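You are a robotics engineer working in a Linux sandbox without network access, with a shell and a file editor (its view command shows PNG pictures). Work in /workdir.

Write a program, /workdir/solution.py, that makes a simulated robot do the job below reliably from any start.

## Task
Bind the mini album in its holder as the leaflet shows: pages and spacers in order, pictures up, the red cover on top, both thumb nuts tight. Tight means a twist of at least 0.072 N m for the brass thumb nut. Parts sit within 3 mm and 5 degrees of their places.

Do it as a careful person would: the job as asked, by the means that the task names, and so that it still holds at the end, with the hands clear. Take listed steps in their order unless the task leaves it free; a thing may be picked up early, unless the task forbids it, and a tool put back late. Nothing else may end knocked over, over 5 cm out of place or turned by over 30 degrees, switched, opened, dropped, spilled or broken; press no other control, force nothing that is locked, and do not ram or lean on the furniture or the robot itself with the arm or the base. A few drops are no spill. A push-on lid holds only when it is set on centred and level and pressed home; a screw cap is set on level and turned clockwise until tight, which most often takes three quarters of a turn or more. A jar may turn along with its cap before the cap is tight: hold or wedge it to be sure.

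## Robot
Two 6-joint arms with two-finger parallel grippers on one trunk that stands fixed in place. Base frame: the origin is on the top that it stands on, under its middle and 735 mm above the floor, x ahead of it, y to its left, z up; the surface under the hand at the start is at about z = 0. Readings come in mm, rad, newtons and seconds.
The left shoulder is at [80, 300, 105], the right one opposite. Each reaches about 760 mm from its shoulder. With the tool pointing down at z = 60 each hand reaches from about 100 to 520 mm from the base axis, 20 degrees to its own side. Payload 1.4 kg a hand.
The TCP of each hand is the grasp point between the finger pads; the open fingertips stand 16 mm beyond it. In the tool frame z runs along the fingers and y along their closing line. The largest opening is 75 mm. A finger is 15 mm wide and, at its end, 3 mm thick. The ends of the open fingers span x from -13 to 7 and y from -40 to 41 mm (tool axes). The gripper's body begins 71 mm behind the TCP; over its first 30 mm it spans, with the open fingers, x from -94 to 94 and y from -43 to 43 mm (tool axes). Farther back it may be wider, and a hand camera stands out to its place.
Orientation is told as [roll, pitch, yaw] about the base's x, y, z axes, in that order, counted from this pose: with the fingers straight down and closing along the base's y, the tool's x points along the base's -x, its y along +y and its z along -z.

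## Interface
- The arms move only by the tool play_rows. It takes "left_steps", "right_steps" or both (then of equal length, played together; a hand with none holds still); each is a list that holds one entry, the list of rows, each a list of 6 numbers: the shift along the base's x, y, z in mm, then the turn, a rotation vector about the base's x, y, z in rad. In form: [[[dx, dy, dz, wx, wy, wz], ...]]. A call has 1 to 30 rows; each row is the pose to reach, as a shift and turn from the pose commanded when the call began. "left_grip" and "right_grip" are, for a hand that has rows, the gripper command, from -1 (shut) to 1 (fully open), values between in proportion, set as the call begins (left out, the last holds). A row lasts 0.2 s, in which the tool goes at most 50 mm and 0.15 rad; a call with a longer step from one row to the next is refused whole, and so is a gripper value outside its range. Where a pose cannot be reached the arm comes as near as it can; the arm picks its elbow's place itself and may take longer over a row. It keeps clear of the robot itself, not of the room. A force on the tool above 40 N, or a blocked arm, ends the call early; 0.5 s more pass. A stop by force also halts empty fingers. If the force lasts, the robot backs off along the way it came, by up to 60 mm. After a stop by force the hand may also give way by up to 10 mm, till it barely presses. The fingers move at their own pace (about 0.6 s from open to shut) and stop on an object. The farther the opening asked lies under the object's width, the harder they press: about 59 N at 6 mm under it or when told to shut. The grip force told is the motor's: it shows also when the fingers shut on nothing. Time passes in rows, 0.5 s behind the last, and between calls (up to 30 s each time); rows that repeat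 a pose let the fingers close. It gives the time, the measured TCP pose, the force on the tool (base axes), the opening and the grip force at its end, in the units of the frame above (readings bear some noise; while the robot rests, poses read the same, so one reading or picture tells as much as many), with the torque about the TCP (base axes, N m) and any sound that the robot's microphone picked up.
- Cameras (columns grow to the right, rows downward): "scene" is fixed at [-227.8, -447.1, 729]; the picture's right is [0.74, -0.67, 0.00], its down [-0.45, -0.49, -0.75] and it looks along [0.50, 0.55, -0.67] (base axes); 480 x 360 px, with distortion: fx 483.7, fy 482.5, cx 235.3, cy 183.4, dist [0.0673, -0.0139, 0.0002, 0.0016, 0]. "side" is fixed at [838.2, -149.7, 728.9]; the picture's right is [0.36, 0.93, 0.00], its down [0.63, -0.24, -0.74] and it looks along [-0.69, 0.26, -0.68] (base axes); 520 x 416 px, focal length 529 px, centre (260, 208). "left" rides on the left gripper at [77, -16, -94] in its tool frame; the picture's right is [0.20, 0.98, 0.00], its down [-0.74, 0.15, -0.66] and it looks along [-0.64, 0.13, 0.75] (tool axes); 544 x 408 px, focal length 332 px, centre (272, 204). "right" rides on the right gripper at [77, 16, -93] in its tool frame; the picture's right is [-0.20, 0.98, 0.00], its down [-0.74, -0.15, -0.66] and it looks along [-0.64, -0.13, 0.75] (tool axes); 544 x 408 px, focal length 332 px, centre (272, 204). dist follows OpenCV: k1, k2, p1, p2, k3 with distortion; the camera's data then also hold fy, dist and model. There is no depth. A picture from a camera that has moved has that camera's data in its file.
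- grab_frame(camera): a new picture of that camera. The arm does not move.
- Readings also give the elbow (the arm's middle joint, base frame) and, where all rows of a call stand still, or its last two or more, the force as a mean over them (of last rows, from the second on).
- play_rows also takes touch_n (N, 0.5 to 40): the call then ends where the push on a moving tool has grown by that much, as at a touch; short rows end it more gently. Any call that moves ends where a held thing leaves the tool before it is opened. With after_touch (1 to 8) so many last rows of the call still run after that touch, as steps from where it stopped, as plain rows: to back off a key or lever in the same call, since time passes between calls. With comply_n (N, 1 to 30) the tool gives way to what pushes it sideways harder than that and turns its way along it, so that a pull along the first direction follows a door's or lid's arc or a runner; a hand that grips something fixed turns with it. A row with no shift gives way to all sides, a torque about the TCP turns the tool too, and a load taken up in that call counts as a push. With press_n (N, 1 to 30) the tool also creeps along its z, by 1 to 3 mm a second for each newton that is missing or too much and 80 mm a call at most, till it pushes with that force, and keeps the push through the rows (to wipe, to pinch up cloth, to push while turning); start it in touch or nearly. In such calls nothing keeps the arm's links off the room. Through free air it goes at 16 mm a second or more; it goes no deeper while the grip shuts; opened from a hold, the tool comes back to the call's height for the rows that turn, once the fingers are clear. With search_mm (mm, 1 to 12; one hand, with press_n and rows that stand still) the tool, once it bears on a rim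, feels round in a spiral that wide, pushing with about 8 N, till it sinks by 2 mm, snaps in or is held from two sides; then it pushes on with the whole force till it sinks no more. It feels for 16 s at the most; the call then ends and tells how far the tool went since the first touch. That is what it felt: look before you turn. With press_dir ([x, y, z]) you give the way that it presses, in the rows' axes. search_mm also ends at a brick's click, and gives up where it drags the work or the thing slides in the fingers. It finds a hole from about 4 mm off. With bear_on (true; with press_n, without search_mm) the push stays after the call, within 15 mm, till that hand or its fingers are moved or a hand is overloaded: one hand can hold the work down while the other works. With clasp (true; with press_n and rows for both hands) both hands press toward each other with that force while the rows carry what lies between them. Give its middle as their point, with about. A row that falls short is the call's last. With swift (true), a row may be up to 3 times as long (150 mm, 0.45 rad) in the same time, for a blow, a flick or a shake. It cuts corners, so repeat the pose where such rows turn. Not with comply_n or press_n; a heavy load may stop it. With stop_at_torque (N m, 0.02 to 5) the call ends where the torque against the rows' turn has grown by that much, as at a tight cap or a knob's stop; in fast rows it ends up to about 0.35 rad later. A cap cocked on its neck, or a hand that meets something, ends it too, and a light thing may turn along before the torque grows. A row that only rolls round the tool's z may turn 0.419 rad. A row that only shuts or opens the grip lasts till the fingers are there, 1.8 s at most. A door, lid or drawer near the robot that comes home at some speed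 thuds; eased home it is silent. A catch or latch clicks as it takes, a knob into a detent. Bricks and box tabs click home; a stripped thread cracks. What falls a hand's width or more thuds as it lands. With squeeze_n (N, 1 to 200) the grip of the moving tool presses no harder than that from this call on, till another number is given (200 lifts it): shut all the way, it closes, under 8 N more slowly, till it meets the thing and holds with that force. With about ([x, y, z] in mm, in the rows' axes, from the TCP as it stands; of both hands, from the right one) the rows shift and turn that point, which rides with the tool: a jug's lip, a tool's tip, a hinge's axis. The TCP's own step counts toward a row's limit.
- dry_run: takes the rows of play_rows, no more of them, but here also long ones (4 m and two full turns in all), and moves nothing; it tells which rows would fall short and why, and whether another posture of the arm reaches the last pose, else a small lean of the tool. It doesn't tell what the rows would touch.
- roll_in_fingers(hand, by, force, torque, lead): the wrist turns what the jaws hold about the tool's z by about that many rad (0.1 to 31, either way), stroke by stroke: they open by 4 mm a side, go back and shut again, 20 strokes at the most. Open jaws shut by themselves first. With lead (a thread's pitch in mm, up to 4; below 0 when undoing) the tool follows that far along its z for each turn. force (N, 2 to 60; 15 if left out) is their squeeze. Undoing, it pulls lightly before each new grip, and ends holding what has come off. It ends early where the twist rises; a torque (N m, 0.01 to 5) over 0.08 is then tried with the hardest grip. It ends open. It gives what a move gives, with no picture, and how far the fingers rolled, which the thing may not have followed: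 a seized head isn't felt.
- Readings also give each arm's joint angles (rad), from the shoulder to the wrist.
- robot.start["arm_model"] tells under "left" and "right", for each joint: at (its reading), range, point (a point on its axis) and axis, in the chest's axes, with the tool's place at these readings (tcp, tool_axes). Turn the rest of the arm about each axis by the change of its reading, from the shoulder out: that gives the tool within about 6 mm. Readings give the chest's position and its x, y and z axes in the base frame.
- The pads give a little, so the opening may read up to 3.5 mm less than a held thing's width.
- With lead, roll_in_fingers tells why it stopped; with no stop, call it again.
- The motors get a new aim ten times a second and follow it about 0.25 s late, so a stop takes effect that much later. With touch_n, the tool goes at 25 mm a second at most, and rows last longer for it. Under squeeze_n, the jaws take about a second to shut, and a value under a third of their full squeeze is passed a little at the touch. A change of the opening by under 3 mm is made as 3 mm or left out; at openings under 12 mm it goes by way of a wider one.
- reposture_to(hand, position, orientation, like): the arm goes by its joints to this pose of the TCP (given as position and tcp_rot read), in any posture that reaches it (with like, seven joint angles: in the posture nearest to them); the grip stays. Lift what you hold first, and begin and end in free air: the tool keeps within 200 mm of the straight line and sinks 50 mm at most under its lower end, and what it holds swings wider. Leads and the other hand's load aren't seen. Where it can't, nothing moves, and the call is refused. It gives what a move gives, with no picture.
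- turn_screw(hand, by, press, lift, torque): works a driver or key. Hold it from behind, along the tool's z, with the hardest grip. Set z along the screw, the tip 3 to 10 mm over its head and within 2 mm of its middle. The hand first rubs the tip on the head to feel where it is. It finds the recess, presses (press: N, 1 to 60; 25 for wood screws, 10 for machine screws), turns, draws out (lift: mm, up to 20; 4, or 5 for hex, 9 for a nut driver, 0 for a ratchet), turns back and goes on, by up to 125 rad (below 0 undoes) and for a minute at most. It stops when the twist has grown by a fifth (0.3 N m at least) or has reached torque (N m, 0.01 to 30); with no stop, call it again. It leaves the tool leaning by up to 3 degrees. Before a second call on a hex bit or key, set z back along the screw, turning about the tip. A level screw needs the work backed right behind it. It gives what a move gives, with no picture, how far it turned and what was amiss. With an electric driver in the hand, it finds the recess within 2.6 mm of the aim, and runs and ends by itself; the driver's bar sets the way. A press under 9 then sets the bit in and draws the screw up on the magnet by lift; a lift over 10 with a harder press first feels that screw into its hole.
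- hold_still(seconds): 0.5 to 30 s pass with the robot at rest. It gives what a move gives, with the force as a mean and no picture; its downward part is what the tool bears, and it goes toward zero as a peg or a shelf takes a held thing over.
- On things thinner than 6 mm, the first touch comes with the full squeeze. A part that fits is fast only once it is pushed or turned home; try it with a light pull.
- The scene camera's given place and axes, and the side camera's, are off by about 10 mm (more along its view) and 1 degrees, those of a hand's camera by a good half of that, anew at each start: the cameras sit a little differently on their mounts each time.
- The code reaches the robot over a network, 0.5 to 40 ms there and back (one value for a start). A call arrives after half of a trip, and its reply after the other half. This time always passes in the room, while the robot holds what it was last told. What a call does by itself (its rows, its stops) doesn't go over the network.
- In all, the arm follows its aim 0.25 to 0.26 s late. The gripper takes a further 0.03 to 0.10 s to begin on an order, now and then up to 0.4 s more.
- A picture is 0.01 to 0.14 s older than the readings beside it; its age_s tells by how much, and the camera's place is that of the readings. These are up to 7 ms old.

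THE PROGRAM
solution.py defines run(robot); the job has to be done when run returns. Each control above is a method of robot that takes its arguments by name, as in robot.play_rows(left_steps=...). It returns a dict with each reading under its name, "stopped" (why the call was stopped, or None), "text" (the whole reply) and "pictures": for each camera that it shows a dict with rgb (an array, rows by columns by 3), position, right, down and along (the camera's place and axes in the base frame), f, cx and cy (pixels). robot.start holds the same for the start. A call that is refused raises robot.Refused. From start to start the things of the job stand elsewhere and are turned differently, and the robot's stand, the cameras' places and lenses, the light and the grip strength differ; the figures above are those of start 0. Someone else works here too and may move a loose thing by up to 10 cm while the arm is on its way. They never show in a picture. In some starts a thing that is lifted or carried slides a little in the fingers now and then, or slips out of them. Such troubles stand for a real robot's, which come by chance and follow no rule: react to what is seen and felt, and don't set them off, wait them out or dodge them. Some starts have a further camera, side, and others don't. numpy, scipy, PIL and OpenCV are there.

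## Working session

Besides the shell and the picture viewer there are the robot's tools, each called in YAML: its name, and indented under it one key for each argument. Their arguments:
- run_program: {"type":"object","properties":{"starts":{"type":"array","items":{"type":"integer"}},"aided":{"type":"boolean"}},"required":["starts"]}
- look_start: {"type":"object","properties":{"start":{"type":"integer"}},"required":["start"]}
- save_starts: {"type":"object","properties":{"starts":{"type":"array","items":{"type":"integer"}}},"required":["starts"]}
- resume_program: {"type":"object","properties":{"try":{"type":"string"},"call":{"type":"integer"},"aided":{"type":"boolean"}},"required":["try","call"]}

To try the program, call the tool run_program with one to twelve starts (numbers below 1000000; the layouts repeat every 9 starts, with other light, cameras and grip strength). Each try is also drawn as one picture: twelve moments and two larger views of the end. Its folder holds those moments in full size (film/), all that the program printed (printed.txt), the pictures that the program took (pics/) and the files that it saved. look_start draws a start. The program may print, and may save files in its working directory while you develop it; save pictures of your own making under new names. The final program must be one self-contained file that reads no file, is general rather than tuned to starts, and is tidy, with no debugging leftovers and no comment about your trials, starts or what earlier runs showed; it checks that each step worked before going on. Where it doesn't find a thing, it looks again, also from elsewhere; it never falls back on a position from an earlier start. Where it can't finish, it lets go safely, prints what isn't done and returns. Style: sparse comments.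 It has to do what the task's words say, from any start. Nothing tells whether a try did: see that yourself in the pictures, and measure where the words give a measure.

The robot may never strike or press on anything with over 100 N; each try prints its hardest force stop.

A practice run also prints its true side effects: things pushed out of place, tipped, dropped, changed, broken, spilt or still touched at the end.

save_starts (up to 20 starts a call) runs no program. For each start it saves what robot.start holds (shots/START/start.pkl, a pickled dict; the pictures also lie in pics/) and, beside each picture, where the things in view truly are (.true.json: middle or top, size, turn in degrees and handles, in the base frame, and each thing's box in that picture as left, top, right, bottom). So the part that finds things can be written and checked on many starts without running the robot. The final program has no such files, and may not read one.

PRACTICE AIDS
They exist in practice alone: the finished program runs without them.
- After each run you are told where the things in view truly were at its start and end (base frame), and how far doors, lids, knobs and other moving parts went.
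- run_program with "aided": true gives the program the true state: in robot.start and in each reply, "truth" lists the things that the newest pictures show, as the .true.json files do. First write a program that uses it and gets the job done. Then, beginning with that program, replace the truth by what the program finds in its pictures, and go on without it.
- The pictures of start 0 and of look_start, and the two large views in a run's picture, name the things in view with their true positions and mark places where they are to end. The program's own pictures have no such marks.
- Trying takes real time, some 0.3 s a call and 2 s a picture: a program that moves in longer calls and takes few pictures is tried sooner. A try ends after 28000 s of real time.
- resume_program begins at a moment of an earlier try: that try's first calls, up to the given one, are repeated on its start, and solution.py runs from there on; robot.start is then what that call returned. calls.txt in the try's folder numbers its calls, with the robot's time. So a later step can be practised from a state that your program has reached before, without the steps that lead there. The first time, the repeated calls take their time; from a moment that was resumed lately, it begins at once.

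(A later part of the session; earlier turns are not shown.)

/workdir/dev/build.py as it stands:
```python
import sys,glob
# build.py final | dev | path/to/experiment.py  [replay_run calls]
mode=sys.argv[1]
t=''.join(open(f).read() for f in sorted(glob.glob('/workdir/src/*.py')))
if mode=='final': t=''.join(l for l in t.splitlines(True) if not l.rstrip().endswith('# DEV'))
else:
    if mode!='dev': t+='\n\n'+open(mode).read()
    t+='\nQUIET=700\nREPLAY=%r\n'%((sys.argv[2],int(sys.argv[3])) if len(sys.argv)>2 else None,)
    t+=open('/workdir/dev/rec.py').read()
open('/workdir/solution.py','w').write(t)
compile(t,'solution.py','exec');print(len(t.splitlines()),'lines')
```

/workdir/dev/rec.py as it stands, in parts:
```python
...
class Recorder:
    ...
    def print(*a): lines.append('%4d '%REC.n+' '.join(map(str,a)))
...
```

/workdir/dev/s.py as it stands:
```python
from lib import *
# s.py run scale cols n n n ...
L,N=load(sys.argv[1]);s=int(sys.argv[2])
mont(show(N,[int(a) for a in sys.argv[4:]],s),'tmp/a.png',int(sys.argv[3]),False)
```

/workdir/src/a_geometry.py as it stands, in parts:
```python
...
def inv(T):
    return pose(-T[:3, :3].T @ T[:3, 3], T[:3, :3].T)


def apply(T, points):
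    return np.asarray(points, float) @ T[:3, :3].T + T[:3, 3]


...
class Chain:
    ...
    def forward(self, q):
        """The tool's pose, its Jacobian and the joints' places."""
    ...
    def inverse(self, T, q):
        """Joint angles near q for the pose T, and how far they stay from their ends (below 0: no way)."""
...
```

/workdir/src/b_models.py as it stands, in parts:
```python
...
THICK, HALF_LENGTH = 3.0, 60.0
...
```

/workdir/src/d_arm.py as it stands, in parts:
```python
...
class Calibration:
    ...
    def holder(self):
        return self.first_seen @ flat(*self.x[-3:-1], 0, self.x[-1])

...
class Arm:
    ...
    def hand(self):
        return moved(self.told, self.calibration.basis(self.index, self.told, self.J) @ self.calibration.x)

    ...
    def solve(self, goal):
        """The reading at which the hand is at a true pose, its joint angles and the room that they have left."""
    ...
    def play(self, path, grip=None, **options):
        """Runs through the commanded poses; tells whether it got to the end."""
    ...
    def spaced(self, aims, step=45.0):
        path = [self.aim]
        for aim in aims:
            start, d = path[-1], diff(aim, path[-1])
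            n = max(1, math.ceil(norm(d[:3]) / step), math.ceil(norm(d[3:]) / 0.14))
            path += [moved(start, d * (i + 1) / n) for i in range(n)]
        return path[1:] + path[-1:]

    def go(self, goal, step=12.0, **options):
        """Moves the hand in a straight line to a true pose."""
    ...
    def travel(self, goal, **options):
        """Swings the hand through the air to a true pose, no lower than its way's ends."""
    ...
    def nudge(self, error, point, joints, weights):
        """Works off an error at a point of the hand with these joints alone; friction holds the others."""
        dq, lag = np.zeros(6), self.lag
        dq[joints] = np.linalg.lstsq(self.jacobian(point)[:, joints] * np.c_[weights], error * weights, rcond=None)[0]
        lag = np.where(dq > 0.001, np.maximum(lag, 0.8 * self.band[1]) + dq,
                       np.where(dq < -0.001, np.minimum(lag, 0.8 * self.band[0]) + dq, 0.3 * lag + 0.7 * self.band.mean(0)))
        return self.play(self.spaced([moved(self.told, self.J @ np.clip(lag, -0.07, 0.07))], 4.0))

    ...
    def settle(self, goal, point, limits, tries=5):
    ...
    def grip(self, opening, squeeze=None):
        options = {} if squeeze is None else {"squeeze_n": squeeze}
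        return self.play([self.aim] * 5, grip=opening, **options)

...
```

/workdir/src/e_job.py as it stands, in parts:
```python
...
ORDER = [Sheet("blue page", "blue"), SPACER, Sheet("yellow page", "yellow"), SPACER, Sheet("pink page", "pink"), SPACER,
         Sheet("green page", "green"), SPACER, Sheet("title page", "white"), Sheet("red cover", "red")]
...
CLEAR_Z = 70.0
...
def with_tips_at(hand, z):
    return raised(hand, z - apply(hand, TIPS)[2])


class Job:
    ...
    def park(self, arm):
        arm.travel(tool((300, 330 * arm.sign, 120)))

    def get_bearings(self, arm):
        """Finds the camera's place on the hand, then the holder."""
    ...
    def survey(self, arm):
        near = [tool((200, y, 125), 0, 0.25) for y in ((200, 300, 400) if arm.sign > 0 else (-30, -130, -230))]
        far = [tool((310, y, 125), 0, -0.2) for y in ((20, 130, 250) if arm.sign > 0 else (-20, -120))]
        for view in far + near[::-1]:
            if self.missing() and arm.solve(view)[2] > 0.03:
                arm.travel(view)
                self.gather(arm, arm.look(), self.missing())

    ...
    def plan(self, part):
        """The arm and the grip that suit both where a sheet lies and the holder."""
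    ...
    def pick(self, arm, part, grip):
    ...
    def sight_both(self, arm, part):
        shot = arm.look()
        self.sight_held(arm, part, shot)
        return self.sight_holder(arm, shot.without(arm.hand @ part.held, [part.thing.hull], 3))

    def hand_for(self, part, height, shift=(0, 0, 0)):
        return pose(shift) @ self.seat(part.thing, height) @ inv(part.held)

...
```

View /workdir/tmp/a.png

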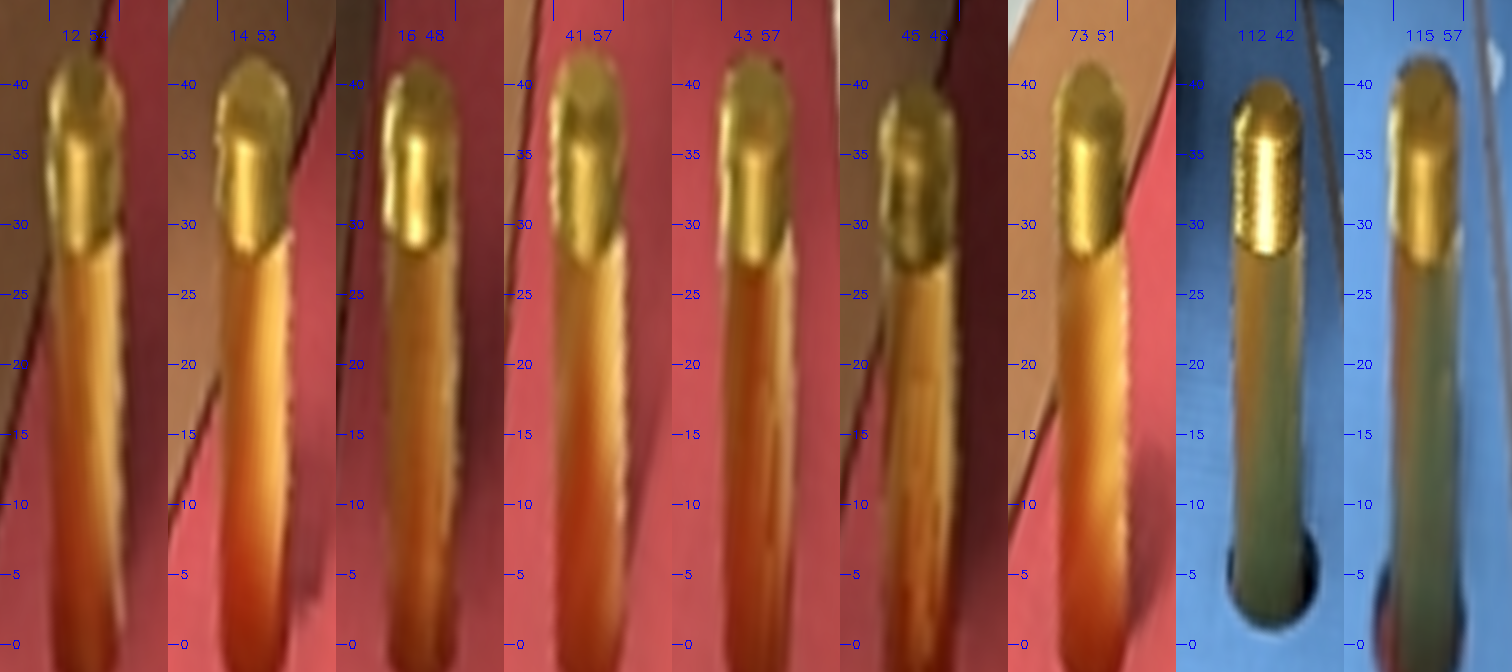

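```bash
cd /workdir && sed -n 50,60p runs/010_start0/calls.txt | cut -c1-120; tail -2 runs/010_start0/calls.txt | cut -c1-100; cat > dev/e_rig.py <<'E'
def holes(s,arm,part): return apply(inv(s.calibration.holder)@arm.hand@part.held,part.thing.holes-(0,0,THICK))-[[-40,21,0],[40,21,0]]
def rep(s,arm,part,tag,look=True):
    if look: s.sight_both(arm,part)
    print('  ',tag,holes(s,arm,part).round(2).ravel(),arm.force,'lag',arm.lag*1e3)
def wobble(s,arm,part,height,shift=(0,0,0),amp=.004,speed=.7):
    q0=arm.chain.inverse(arm.told,arm.q)[0]; q1=arm.solve(s.hand_for(part,height,shift))[1]
    n=int(np.clip(abs(holes(s,arm,part)[:,2].mean()-height)/speed,8,27)); path=[]
    for i in range(n):
        q=q0+(q1-q0)*min(1,(i+1)/(n-2)); ph=i*2*math.pi/5
        lag=np.clip((q1-q0)*2,*arm.band)*[0,1,1,0,0,0]; lag[0]=np.clip((q1-q0)[0]*2,*arm.band[:,0])
        lag[3]=(arm.band[1,3]+amp)*math.cos(ph); lag[4]=(arm.band[1,4]+1.4*amp)*math.sin(ph); lag[5]=(arm.band[1,5]+amp/2)*math.cos(ph*.6)
        path.append(arm.chain.forward(q+lag)[0])
    path.append(arm.chain.forward(q1+lag*[1,1,1,0,0,0])[0]); arm.play(arm.spaced(path))
def bind(s):
    global SQUEEZE
    for arm in s.arms: s.get_bearings(arm); s.survey(arm); s.park(arm)
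    np.set_printoptions(precision=2)
    for thing,sq in ((ORDER[0],30),(ORDER[6],200)):
        SQUEEZE=sq
        part=max((p for p in s.parts if p.thing is thing),key=lambda p:p.merit); arm,grip=s.plan(part); s.pick(arm,part,grip)
        arm.travel(s.hand_for(part,52,(-12,45*arm.sign,0))); s.sight_both(arm,part)
        arm.go(s.hand_for(part,50)); s.sight_both(arm,part); point=apply(part.held,(0,21,-3))
        def above(shift=(0,0,0)):
            arm.go(s.hand_for(part,44,shift),step=3); s.sight_both(arm,part); arm.settle(s.hand_for(part,44,shift),point,(.5,1.5,.03,.008)); rep(s,arm,part,'above')
        above()
        for h in (34,18):
            wobble(s,arm,part,h); rep(s,arm,part,'wobbled to %d'%h)
            for d in((1,0),(-1,0),(0,1),(0,-1)):
                arm.nudge(np.r_[np.array(d)*4.,0,0,0,0],point,arm.WRIST,[1,1,0,0,0,40]); rep(s,arm,part,'push %s'%(d,))
        for sh in((2,0,0),(0,2,0)):
            wobble(s,arm,part,35); rep(s,arm,part,'up')
            for h in(32,29,26,23):
                arm.go(s.hand_for(part,h,sh),step=2); rep(s,arm,part,'side %s %d'%(sh,h))
        wobble(s,arm,part,46)
        for sh in((1.2,0,0),(0,-1.8,0),(-2.4,0,0)):
            above(sh); wobble(s,arm,part,34,sh); rep(s,arm,part,'wobble from %s'%(sh,)); wobble(s,arm,part,22); rep(s,arm,part,'to 22'); wobble(s,arm,part,46)
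        above(); wobble(s,arm,part,34); wobble(s,arm,part,s.holder.stack+(4 if sq==30 else 7)); rep(s,arm,part,'low')
        arm.grip(66); arm.go(with_tips_at(arm.hand,CLEAR_Z),step=8); s.holder.stack+=3; s.park(arm)
Job.bind=bind
E
python3 dev/build.py dev/e_rig.py 010_start0 54
```

```text
50 87.8 s play_rows
51 87.9 s grab_frame
52 92.1 s play_rows
53 92.1 s grab_frame
54 96.1 s play_rows
55 96.8 s dry_run
56 100.3 s play_rows
57 100.4 s grab_frame
58 102.2 s play_rows
59 102.2 s grab_frame
60 103.8 s play_rows
217 250.7 s play_rows
218 250.7 s grab_frame
1005 lines
```

resume_program:
  try: "010_start0"
  call: 54
  aided: true

```text
start 0: the program ran to its end; ended at 407 s after 220 calls; force stops 0; side effects: none; picture: runs/011_start0/film.png
truly, at the start (base frame, mm): blue album page middle [227.0, -127.0, 12.0], turned -79.0 degrees; chipboard spacer middle [344.0, 234.0, 11.0], turned -1.0 degrees; yellow album page middle [203.0, 377.0, 12.0], turned -85.0 degrees; chipboard spacer middle [346.0, -73.0, 11.0], turned 4.0 degrees; pink album page middle [210.0, -41.0, 12.0], turned -79.0 degrees; chipboard spacer middle [390.0, 233.0, 11.0], turned -1.0 degrees; green album page middle [218.0, 202.0, 12.0], turned -85.0 degrees; chipboard spacer middle [392.0, -70.0, 11.0], turned 4.0 degrees; white title page middle [210.0, 289.0, 11.0], turned -85.0 degrees; album front cover middle [244.0, -214.0, 11.0], turned -79.0 degrees; brass thumb nut middle [369.0, 99.0, 6.0], turned -97.0 degrees; brass thumb nut middle [396.0, 29.0, 6.0], turned -103.0 degrees; spacer rest middle [367.0, 233.0, 5.0], turned -1.0 degrees; album leaflet middle [538.0, 226.0, 133.0], turned -92.0 degrees; letter t type block middle [549.0, -223.0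, 12.0], turned 3.0 degrees; wood furniture strip middle [492.0, -155.0, 6.0], turned 90.0 degrees
truly, at the end (base frame, mm): blue album page middle [242.0, 85.0, 20.0], turned -90.0 degrees; chipboard spacer middle [344.0, 234.0, 11.0], turned -1.0 degrees; yellow album page middle [203.0, 377.0, 12.0], turned -85.0 degrees; chipboard spacer middle [346.0, -73.0, 11.0], turned 4.0 degrees; pink album page middle [210.0, -41.0, 12.0], turned -79.0 degrees; chipboard spacer middle [390.0, 233.0, 11.0], turned -1.0 degrees; green album page middle [238.0, 84.0, 44.0], turned -90.0 degrees; chipboard spacer middle [392.0, -70.0, 11.0], turned 4.0 degrees; white title page middle [210.0, 289.0, 11.0], turned -85.0 degrees; album front cover middle [244.0, -214.0, 11.0], turned -79.0 degrees; brass thumb nut middle [369.0, 99.0, 6.0], turned -97.0 degrees; brass thumb nut middle [396.0, 29.0, 6.0], turned -103.0 degrees; page rest middle [210.0, 289.0, 5.0], turned -85.0 degrees; spacer rest middle [367.0, 233.0, 5.0], turned -1.0 degrees; page rest middle [227.0, -127.0, 5.0], turned -79.0 degrees; album leaflet middle [538.0, 226.0, 133.0], turned -92.0 degrees
 
cpu 32
```

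```bash
cd /workdir; tail -n +21 $(ls -d runs/* | tail -1)/out.txt | head -120
```

```text
 102    side (2, 0, 0) 26 [ 0.73 -0.36 27.34  0.73 -0.13 27.11] [-0.2 -0.2  1.2] lag [  3.21  19.36  10.85 -13.87   9.12  10.35]
 104    side (2, 0, 0) 23 [ 1.74 -1.16 24.61  1.74 -1.   24.52] [-0.7 -0.7  1. ] lag [ -1.47  19.66  11.98 -17.39  11.34  11.59]
 106    up [-0.07  1.02 34.78 -0.07  1.28 34.66] [-0.7 -2.6 -1.6] lag [  4.37 -10.8  -13.75   2.87   3.78   1.44]
 108    side (0, 2, 0) 32 [ 0.17  1.42 33.42  0.17  1.44 33.55] [-2.8 -4.9 -1.3] lag [  5.42  19.85 -11.52 -14.85  10.89   9.94]
 110    side (0, 2, 0) 29 [-0.12  1.56 30.28 -0.12  1.38 30.14] [-0.5 -0.6  4.1] lag [  4.98  13.8   21.56 -25.16   0.29   7.04]
 112    side (0, 2, 0) 26 [-0.13  1.48 29.94 -0.14  1.47 30.61] [1.1 1.8 4.9] lag [  4.74  -1.23  32.28 -34.92  -4.28  -4.6 ]
 114    side (0, 2, 0) 23 [ 1.22  0.97 29.16  1.22  0.6  29.43] [1.3 1.  7.3] lag [ -2.34  24.42  29.93 -32.59 -16.01  -9.39]
 122    above [ 1.38 -0.51 42.24  1.37 -0.28 43.22] [0.6 3.2 0. ] lag [ -0.54 -28.07  -2.24   1.79  10.87   9.84]
 124    wobble from (1.2, 0, 0) [ 0.78 -2.65 38.42  0.77 -2.87 38.8 ] [1.8 3.8 7.6] lag [ -5.15  16.34  19.95 -19.81  -4.98  -3.61]
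 126    to 22 [-1.47 -1.69 37.15 -1.47 -1.57 37.54] [ 1.9  1.  12. ] lag [  2.63  41.47  36.39 -35.15  -1.     0.27]
 135    above [-0.19 -1.31 41.16 -0.19 -1.21 40.85] [1.5 4.2 0.7] lag [ -3.47 -23.72  19.22 -15.74  -9.89   0.63]
 137    wobble from (0, -1.8, 0) [-0.69 -2.24 38.69 -0.69 -2.14 39.16] [1.9 4.3 3.2] lag [-0.93 -3.73 10.7  -5.43  1.14  0.19]
 139    to 22 [-0.62 -1.66 37.24 -0.62 -1.38 37.7 ] [0.3 0.4 9.8] lag [ -0.12  37.94  39.73 -39.22   0.7    2.06]
 148    above [-2.14 -0.3  43.99 -2.14 -0.31 43.69] [-1.1  0.1 -0.6] lag [  0.31  -0.12  -1.57  -8.6  -10.94  -7.4 ]
 150    wobble from (-2.4, 0, 0) [-5.15 -2.55 38.45 -5.15 -2.41 38.97] [1.3 0.7 5.9] lag [  3.18  17.61  20.66 -22.73   3.62   0.59]
 152    to 22 [-3.15 -3.49 37.31 -3.16 -3.73 37.65] [-0.4  0.  10.7] lag [ -6.23  42.6   33.8  -44.68   1.99  -4.  ]
 157    above [-0.1   1.08 44.46 -0.1   0.9  44.77] [-1.5 -1.9 -0.3] lag [-3.   20.22  1.39  8.99  7.69  4.12]
 160    low [-3.59 -0.94  3.53 -3.59 -0.71  3.58] [-0.3 -2.   2.2] lag [ 1.32 16.37 10.25 -6.55 10.78  0.94]
 177    grasp error [-0.24 -0.72 -0.61  3.52  1.06 -3.45]
 178    gap 57.2 58.7
 190    above [-0.17  0.09 44.76 -0.17 -0.41 45.12] [ 2.  -2.4 -0.6] lag [  0.27 -16.73  -2.21  -2.67   8.99  -8.18]
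 192    wobbled to 34 [-0.62 -0.47 37.48 -0.62 -0.98 37.58] [0.4 0.5 3.9] lag [  1.86  16.77  18.51 -10.94   3.88   4.08]
 194    push (1, 0) [ 1.54 -0.19 37.83  1.54 -0.74 38.66] [0.3 0.1 2.1] lag [  2.03   4.16   4.26 -19.03  18.44  -7.81]
 196    push (-1, 0) [-1.6   0.44 38.41 -1.6   0.12 38.05] [ 0.1  0.8 -0.8] lag [  0.73  -0.83  -0.55   8.79 -14.25   7.22]
 198    push (0, 1) [-1.21  2.52 38.84 -1.22  2.17 38.72] [0.  0.  0.5] lag [ 1.01 -1.89 -0.92 11.07 13.72 -7.28]
 200    push (0, -1) [-1.14  0.7  38.86 -1.14  0.39 38.59] [-0.5  0.2 -0.4] lag [  1.49  -1.74  -2.92 -12.55 -14.7    9.33]
 202    wobbled to 18 [-0.52  1.35 29.08 -0.52  1.15 28.88] [ 1.3 -1.9 12.3] lag [  2.95  23.78  40.83 -46.12  -1.17   4.91]
 204    push (1, 0) [ 0.54  1.56 29.52  0.54  1.12 29.68] [-1.3 -0.8  7.1] lag [  1.34   6.49  11.88 -56.07  22.29  -6.44]
 206    push (-1, 0) [-0.5   1.21 29.82 -0.51  0.6  29.58] [ 0.5 -0.2 -0.2] lag [  0.11   1.04   2.    15.33 -19.21  11.51]
 208    push (0, 1) [-0.16  2.63 29.83 -0.16  1.85 29.85] [ 0.6 -0.6  1.2] lag [ 0.29 -0.93 -1.61 24.3  17.29 -6.96]
 210    push (0, -1) [-0.42  1.07 29.61 -0.43  0.62 29.29] [-0.2  0.4  0.4] lag [  4.31  -1.73  -2.85 -14.51 -15.53  10.09]
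 212    up [ 0.6  -0.5  34.54  0.59 -1.32 34.72] [ 0.2  0.7 -1. ] lag [  5.17  -4.09 -15.93   4.74   0.02   7.66]
 214    side (2, 0, 0) 32 [ 1.13  1.31 31.5   1.13  1.59 31.29] [-1.6  0.1  1.4] lag [-2.09 16.45  2.82 -7.85 -5.9  13.41]
 216    side (2, 0, 0) 29 [ 1.29  0.77 29.63  1.29  0.52 29.66] [-0.2  0.9  1.9] lag [  5.24  13.97   7.82 -13.24  11.53  11.7 ]
 218    side (2, 0, 0) 26 [ 1.64  1.   29.34  1.64  1.16 29.09] [0.7 0.4 5.1] lag [ -3.65  14.64  19.76 -26.25  -9.46  12.47]
 220    side (2, 0, 0) 23 [ 0.35  0.01 29.27  0.35 -0.14 28.97] [ 1.8 -0.6 10.1] lag [ -0.99  17.12  32.31 -40.28 -12.17   7.98]
 222    up [ 1.33 -0.16 34.33  1.33 -0.33 34.5 ] [ 0.4  0.6 -2.2] lag [  5.33 -17.6  -18.07   7.16   0.71   4.67]
 224    side (0, 2, 0) 32 [ 0.45  1.55 31.49  0.45  1.59 31.48] [ 2.6 -2.8  0.8] lag [ -0.85 -19.31  13.83 -10.08   1.15   8.9 ]
 226    side (0, 2, 0) 29 [ 0.35  1.59 29.81  0.35  1.63 30.04] [ 2.4 -3.1  3.4] lag [  6.3   -8.85  12.73 -10.16   7.83  12.47]
 228    side (0, 2, 0) 26 [ 0.37  1.59 29.38  0.37  1.55 29.6 ] [ 1.1 -1.1  8.1] lag [  4.14  17.09  22.16 -21.29   2.58   7.96]
 230    side (0, 2, 0) 23 [ 0.27  1.56 29.44  0.27  1.6  29.42] [ 1.6 -1.9 11.9] lag [  0.19  18.67  32.65 -33.95  -5.6    6.35]
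 235    above [ 0.72 -0.18 44.29  0.72 -0.11 44.04] [ 1.  -0.5 -0.4] lag [ -2.41  -4.65  -3.41   8.84 -10.56 -10.31]
 237    wobble from (1.2, 0, 0) [ 0.27  0.71 32.74  0.26  0.28 32.32] [0.4 0.2 0.8] lag [ 4.58 10.08  8.45  0.8   3.27  3.72]
 239    to 22 [-0.55  0.49 20.83 -0.56  0.14 20.47] [0.8 1.4 0.5] lag [ 5.97  5.3  12.52 -0.75  1.88  4.25]
 245    above [ 0.63 -1.48 44.8   0.63 -1.4  44.87] [-0.2  0.  -0.4] lag [ 2.12 -0.35 -3.32  8.83 -4.42 -7.94]
 247    wobble from (0, -1.8, 0) [-1.34 -0.1  38.15 -1.34 -0.23 37.98] [0.3 0.  7.3] lag [  7.42  18.76  21.47 -20.99  -0.17   1.13]
 249    to 22 [-1.22  0.5  37.6  -1.22  0.41 37.6 ] [ 1.3 -0.7 17.5] lag [ -4.64  31.73  57.6  -59.52   2.08   2.41]
 258    above [-1.56 -0.76 42.78 -1.56 -0.79 42.38] [ 1.7 -0.9  0.2] lag [  1.94  -1.69  -2.17  -4.95 -11.     4.1 ]
 260    wobble from (-2.4, 0, 0) [-3.16  0.42 38.37 -3.16  0.27 38.28] [ 1.  -0.6  7.8] lag [  5.86  10.47  26.45 -21.45   0.64  -0.06]
 262    to 22 [-2.43  1.21 37.35 -2.43  1.45 37.15] [-0.3 -1.1 16.9] lag [ -3.99  35.22  53.33 -60.02   3.53  -0.48]
 268    above [-0.17  0.2  43.91 -0.17  0.05 43.67] [ 0.1  0.6 -0.5] lag [ 2.11 -4.19  0.27 -9.49 -8.46  4.17]
 271    low [-3.64  2.23 35.8  -3.65  1.41 35.99] [ 1.   0.5 26.4] lag [  1.82  60.04  72.25 -90.72   6.74   9.33]
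```

```bash
cd /workdir && head -20 runs/011_start0/out.txt | tail -20; sed -n 1,12p dev/s.py >/dev/null; python3 dev/s.py 011 1 3 114 126 152 160 249 271
```

```text
   8    mount left 0.93 [ 79.3 -21.3 -87.4]
  10    holder left 0.98 0.82 [239.   74.1  19.6]
  37    mount right 0.92 [ 81.4  23.6 -94.8]
  39    holder right 1.0 0.76 [231.4 101.9  23.2]
  61    grasp error [-0.71 -0.87  0.04 11.36 -9.63 -2.87]
  62    gap 57.2 28.4
  74    above [ 0.22  0.65 44.59  0.22  0.63 44.6 ] [0.  0.7 0.3] lag [-0.15  1.75  0.29  7.72  8.81 -2.83]
  76    wobbled to 34 [-0.32 -0.75 34.17 -0.32 -0.72 33.95] [-0.8 -0.3  0.5] lag [ 1.01  5.34  9.7  -0.74  2.29  0.4 ]
  78    push (1, 0) [ 1.95 -0.49 33.95  1.95 -0.15 34.56] [-0.4 -0.5 -0.5] lag [  1.14   1.9    2.52 -11.65  19.62  -3.81]
  80    push (-1, 0) [-1.72 -0.02 34.74 -1.72  0.32 34.29] [-1.  -0.3 -0.3] lag [ -2.78   2.79  -2.5   11.59 -13.58   4.84]
  82    push (0, 1) [-2.17  2.36 35.1  -2.18  2.74 34.28] [ 0.5 -0.2 -0.3] lag [ -0.75   1.32  -2.53 -14.34 -12.34   1.17]
  84    push (0, -1) [-2.05  0.36 34.74 -2.05  0.72 34.21] [-1.3 -1.1 -0.9] lag [-0.99  0.3  -1.69 12.99  9.4   1.28]
  86    wobbled to 18 [-1.86 -0.7  28.94 -1.86 -0.25 28.36] [2.  2.7 9.9] lag [ -0.08  28.5   34.69 -30.11   9.29   4.94]
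  88    push (1, 0) [ 0.63  0.23 24.48  0.63  0.58 24.91] [-0.7 -1.6  0.2] lag [  1.13   8.27  -4.92 -12.73  18.8   -7.15]
  90    push (-1, 0) [-2.    0.71 25.43 -2.    0.87 24.75] [-0.9 -1.5 -1.3] lag [ -0.42   3.58  -3.28  11.78 -14.68   5.02]
  92    push (0, 1) [-2.08  2.43 26.15 -2.09  2.65 25.09] [0.9 0.8 0.4] lag [  0.65   1.85  -1.49 -17.72 -15.73   2.27]
  94    push (0, -1) [-1.48  0.68 25.52 -1.49  0.79 24.79] [0.9 0.6 0.4] lag [ 1.1   0.63 -2.15 15.16  9.15  1.29]
  96    up [-0.21  1.25 37.24 -0.21  1.42 37.31] [ 0.6 -1.9 -0.1] lag [  2.46  16.5  -11.36   0.1    2.83  -0.13]
  98    side (2, 0, 0) 32 [ 1.9   0.42 32.13  1.9   0.49 32.18] [-0.6  0.   2.3] lag [-5.49 19.5   8.57 -6.77  5.85 -8.96]
 100    side (2, 0, 0) 29 [ 2.22 -0.84 28.57  2.22 -0.7  28.52] [0.3 0.5 1.2] lag [-3.87 17.21  8.96 -9.93  7.62 -1.95]
```

View /workdir/tmp/a.png

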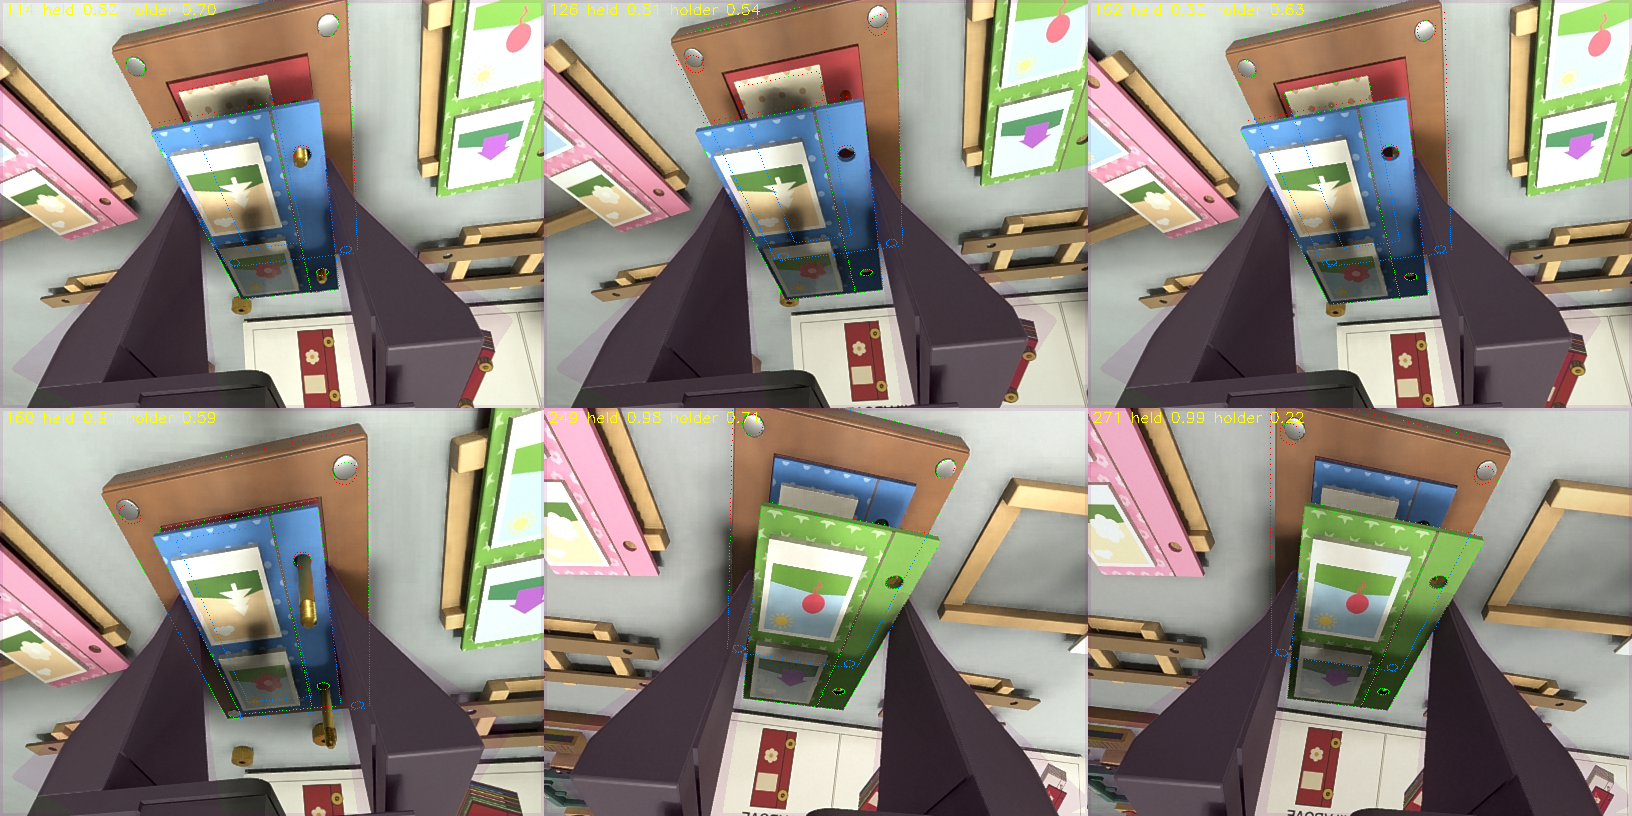

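```bash
cd /workdir && ls && wc -l src/* dev/*.py
```

```text
dev
pics
runs
shots
solution.py
src
start0
tmp
  123 src/a_geometry.py
  134 src/b_models.py
  151 src/c_vision.py
  223 src/d_arm.py
  294 src/e_job.py
   12 dev/a0.py
   26 dev/base0.py
   31 dev/base1.py
   11 dev/build.py
   13 dev/data.py
   26 dev/e_dry.py
   38 dev/e_fine.py
   34 dev/e_hop.py
   39 dev/e_rig.py
   43 dev/geo0.py
   39 dev/geo1.py
   28 dev/geo2.py
   47 dev/geo3.py
   33 dev/geo4.py
   29 dev/geo5.py
   35 dev/kin.py
   44 dev/lib.py
   15 dev/mont.py
   36 dev/rec.py
    4 dev/s.py
   37 dev/t_all.py
   28 dev/t_kin.py
   20 dev/t_mount.py
    5 dev/v1.py
   11 dev/v2.py
   19 dev/v3.py
   16 dev/v4.py
   18 dev/v5.py
   16 dev/v6.py
   26 dev/v7.py
   18 dev/v8.py
 1722 total
```

```bash
cd /workdir && cat src/a_geometry.py src/b_models.py
```

```text
"""Binds the post-bound mini album: pages and spacers onto the posts, then both thumb nuts.

Lengths are in mm, poses are 4x4 matrices. A part's frame lies in the middle of its top
face, with x along its length and y toward its hinge edge.
"""
import math

import cv2
import numpy as np
from scipy.spatial.transform import Rotation

DOWN = np.diag([-1.0, 1.0, -1.0])


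def turn(w):
    return cv2.Rodrigues(np.asarray(w, float))[0]


def pose(p=(0, 0, 0), R=np.eye(3)):
    T = np.eye(4)
    T[:3, :3], T[:3, 3] = R, p
    return T


def flat(x, y, z, yaw=0.0):
    return pose((x, y, z), turn((0, 0, yaw)))


def tool(p, yaw=0.0, pitch=0.0, roll=0.0):
    return pose(p, Rotation.from_euler("xyz", [roll, pitch, yaw]).as_matrix() @ DOWN)


def inv(T):
    return pose(-T[:3, :3].T @ T[:3, 3], T[:3, :3].T)


def apply(T, points):
    return np.asarray(points, float) @ T[:3, :3].T + T[:3, 3]


def diff(A, B):
    """The shift and turn, in base axes, that take pose B to pose A."""
    return np.r_[A[:3, 3] - B[:3, 3], Rotation.from_matrix(A[:3, :3] @ B[:3, :3].T).as_rotvec()]


def moved(T, d):
    return pose(T[:3, 3] + d[:3], turn(d[3:]) @ T[:3, :3])


def raised(T, dz):
    return pose((0, 0, dz)) @ T


def yaw_of(T):
    return math.atan2(-T[0, 1], T[1, 1])


def tilt_of(T):
    return math.acos(min(1.0, T[2, 2]))


def wrap(angle):
    return (angle + math.pi) % (2 * math.pi) - math.pi


def norm(v):
    return float(np.linalg.norm(v))


def spread(*sigmas):
    return np.diag(np.square(sigmas))


def lever(arm):
    """Carries a shift and turn over to a point this far from where they were given."""
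    return np.block([[np.eye(3), np.cross(arm, np.eye(3))], [np.zeros((3, 3)), np.eye(3)]])


def both(R):
    return np.kron(np.eye(2), R)


class Chain:
    """Kinematics of one arm."""

    def __init__(self, start, side):
        model, chest = start["arm_model"][side], np.array(start["chest position"])
        self.used = [i for i, axis in enumerate(model["axis"]) if any(axis)]
        self.zero, self.range, self.point, self.axis = (
            np.array(model[key], float)[self.used] for key in ("at", "range", "point", "axis"))
        self.point += chest
        self.axis /= np.linalg.norm(self.axis, axis=1)[:, None]
        self.tcp = pose(model["tcp"] + chest, Rotation.from_matrix(np.array(model["tool_axes"]).T).as_matrix())

    def forward(self, q):
        """The tool's pose, its Jacobian and the joints' places."""
        T, points, axes = np.eye(4), [], []
        for axis, point, angle in zip(self.axis, self.point, q - self.zero):
            points.append(apply(T, point))
            axes.append(T[:3, :3] @ axis)
            R = turn(axis * angle)
            T = T @ pose(point - R @ point, R)
        T, points, axes = T @ self.tcp, np.array(points), np.array(axes)
        return T, np.c_[np.cross(axes, T[:3, 3] - points), axes].T, points

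    def seed(self, T):
        """Joint angles from which to seek a pose with the fingers down."""
        q, (x, y) = self.zero.copy(), T[:2, 3] - self.point[0, :2]
        q[0] = math.atan2(y, x) * self.axis[0, 2]
        q[5] = wrap(yaw_of(T) - math.atan2(y, x)) * np.sign(self.axis[5, 2])
        return q

    def inverse(self, T, q):
        """Joint angles near q for the pose T, and how far they stay from their ends (below 0: no way)."""
        scale = np.array([1, 1, 1, 200, 200, 200.0])
        for _ in range(25):
            now, J, _ = self.forward(q)
            error, J = diff(T, now) * scale, J * scale[:, None]
            if norm(error) < 0.005:
                return q, float(np.minimum(q - self.range[:, 0], self.range[:, 1] - q).min())
            step = np.linalg.solve(J.T @ J + 4 * np.eye(6), J.T @ error)
            q = q + step * min(1.0, 0.3 / np.abs(step).max())
        return q, -1.0


# ---------------------------------------------------------------- shapes of the things
# An outline is an array of edge samples: point (3), direction (3), is-a-dark-line, curve number.

THICK, HALF_LENGTH = 3.0, 60.0
HOLE_X, HOLE_Y, HOLE_R = 40.0, 21.0, 3.15
HOLDER_Z, POST_HEIGHT, POST_R = 17.0, 40.0, 2.4
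REST_Z = 12.0
NUT_R, NUT_HEIGHT, BORE_R = 8.8, 11.0, 2.6
TIP_Z = 16.0
FINGER_FRONT = np.array([[6, 2.88, 14.5], [5.84, 4.09, 8], [5.7, 5.67, 0], [5.62, 7.55, -10], [5.59, 10.02, -16],
                         [5.49, 13.53, -24], [5.2, 18.9, -36], [7, 29, -56]])
FINGER_BACK = np.array([[6, 0, 16], [-5.45, 0, 16], [-9.03, 0, 12], [-14.55, 0, 6], [-19.41, 0, 0], [-31.1, 0, -16]])


def line(a, b, dark=0, step=2.0):
    a, b = np.array(a, float), np.array(b, float)
    n = max(2, int(norm(b - a) / step))
    points = a + (np.arange(n)[:, None] + 0.5) / n * (b - a)
    return np.c_[points, np.tile((b - a) / norm(b - a), (n, 1)), np.full(n, dark)]


def ring(x, y, z, r, n=20):
    t = np.arange(n) * 2 * math.pi / n
    return np.c_[x + r * np.cos(t), y + r * np.sin(t), np.full(n, z), -np.sin(t), np.cos(t), np.zeros((n, 2))]


def outline(curves):
    return np.vstack([np.c_[curve, np.full(len(curve), i)] for i, curve in enumerate(curves)])


def box(a, b, z0, z1, x=0.0, y=0.0):
    return np.array([[x + i * a, y + j * b, z] for i in (-1, 1) for j in (-1, 1) for z in (z0, z1)])


def sides(a, b, eye):
    """Each side of a rectangle, with how far the eye stands outside it."""
    return [((a, -b), (a, b), eye[0] - a), ((a, b), (-a, b), eye[1] - b),
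            ((-a, b), (-a, -b), -eye[0] - a), ((-a, -b), (a, -b), -eye[1] - b)]


def cylinder_sides(x, y, r, z0, z1, eye, step=2.0):
    toward = (eye[:2] - (x, y)) / max(norm(eye[:2] - (x, y)), 1.01 * r)
    c = r / max(norm(eye[:2] - (x, y)), 1.01 * r)
    feet = [(x, y) + r * (c * toward + s * math.sqrt(1 - c * c) * toward[::-1] * (1, -1)) for s in (-1, 1)]
    return [line((*foot, z0), (*foot, z1), step=step) for foot in feet]


class Sheet:
    """A page, the cover or a spacer."""

    def __init__(self, name, colour, half_width=29.0):
        self.name, self.colour, self.half = name, colour, half_width
        self.is_page = half_width > 10
        self.width, self.height = 2 * half_width, THICK
        self.hole_y = HOLE_Y if self.is_page else 0.0
        self.holes = np.array([[-HOLE_X, self.hole_y, 0], [HOLE_X, self.hole_y, 0]])
        self.hull = box(HALF_LENGTH, half_width, -THICK, 0)
        self.patch = np.array([[x, self.hole_y + y, 0] for y in (-4, 0, 4) for x in (-54, -49, *range(-30, 31, 5), 49, 54)])
        self.yaws = np.radians(np.arange(0, 360 if self.is_page else 180, 3))

    def edges(self, eye):
        curves = []
        for p, q, outside in sides(HALF_LENGTH, self.half, eye):
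            face = THICK * max(outside, 0) / eye[2]
            levels = (0,) if face == 0 else (-THICK,) if face < 1.2 else (0, -THICK)
            curves.append(np.vstack([line((*p, z), (*q, z), step=2.0 if norm(np.subtract(p, q)) > 20 else 1.0)[1:-1]
                                     for z in levels]))
        curves += [ring(*hole, HOLE_R) for hole in self.holes]
        if self.is_page:
            curves.append(line((-58, 13, 0), (58, 13, 0), dark=1))
        return outline(curves)


class Holder:
    """The holder with the back cover and its posts; its frame lies on the back cover."""
    name, colour = "holder", "red"
    patch = np.array([[x, y, 0] for y in (15, 17) for x in range(-56, -42, 2)]
                     + [[x, y, 0] for y in (15, 17) for x in range(-10, 30, 3)], float)
    yaws = np.radians(np.arange(0, 360, 3))
    posts = np.array([[-HOLE_X, HOLE_Y, POST_HEIGHT], [HOLE_X, HOLE_Y, POST_HEIGHT]])

    def __init__(self):
        self.stack = 0.0

    def edges(self, eye):
        curves = []
        for p, q, outside in sides(76.3, 45.17, eye):
            z = -HOLDER_Z if outside > 0 else -1.75
            curves.append(line((*p, z), (*q, z))[1:-1])
        curves += [ring(x, y, 0.18, 3.59) for x in (-68.8, 68.8) for y in (-37.75, 37.75)]
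        if self.stack == 0:
            corners = [(-55.9, -26, 0), (55.9, -26, 0), (55.9, 12.2, 0), (-55.9, 12.2, 0)]
            curves += [line(corners[i - 1], corners[i]) for i in range(4)]
        return outline(curves)


class Nut:
    name, colour = "thumb nut", "brass"
    is_page, width, height = False, 18.0, NUT_HEIGHT
    hull = np.vstack([ring(0, 0, z, 9.2, 12)[:, :3] for z in (0, -NUT_HEIGHT)])
    patch = ring(0, 0, 0, 5.8, 12)[:, :3]
    yaws = np.zeros(1)

    def edges(self, eye):
        foot = ring(0, 0, -NUT_HEIGHT, NUT_R, 40)
        foot = foot[foot[:, :2] @ eye[:2] > NUT_R ** 2 + 0.2 * NUT_R * norm(eye[:2])]
        return outline([ring(0, 0, 0, NUT_R, 40), ring(0, 0, 0, BORE_R), foot,
                        *cylinder_sides(0, 0, NUT_R, -NUT_HEIGHT + 1, -1, eye, 1.0)])


class Fingers:
    """The open fingers in the tool's frame."""

    def __init__(self, gap):
        self.gap = gap

    def placed(self, points, side):
        return points * (1, side, 1) + (0, side * self.gap / 2, 0)

    def edges(self, eye=None):
        curves = []
        for side in (-1, 1):
            for path in (FINGER_FRONT[:6], FINGER_BACK):
                path = self.placed(path, side)
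                curves.append(np.vstack([line(a, b, step=1.0) for a, b in zip(path, path[1:])]))
        return outline(curves)

    def hulls(self):
        slices = [np.array([[x, y, z], [x, 0, z], [back, 0, z], [back, 0.8 * y, z]]) for x, y, z, back in (
            (6, 2.6, 16, -5.5), (5.7, 5.7, 0, -19.5), (5.6, 7.6, -10, -27), (5.5, 13.6, -24, -38),
            (5.5, 19.5, -36, -50), (8, 31, -58, -75))]
        return [self.placed(np.vstack(pair), side) for side in (-1, 1) for pair in zip(slices, slices[1:])]
```

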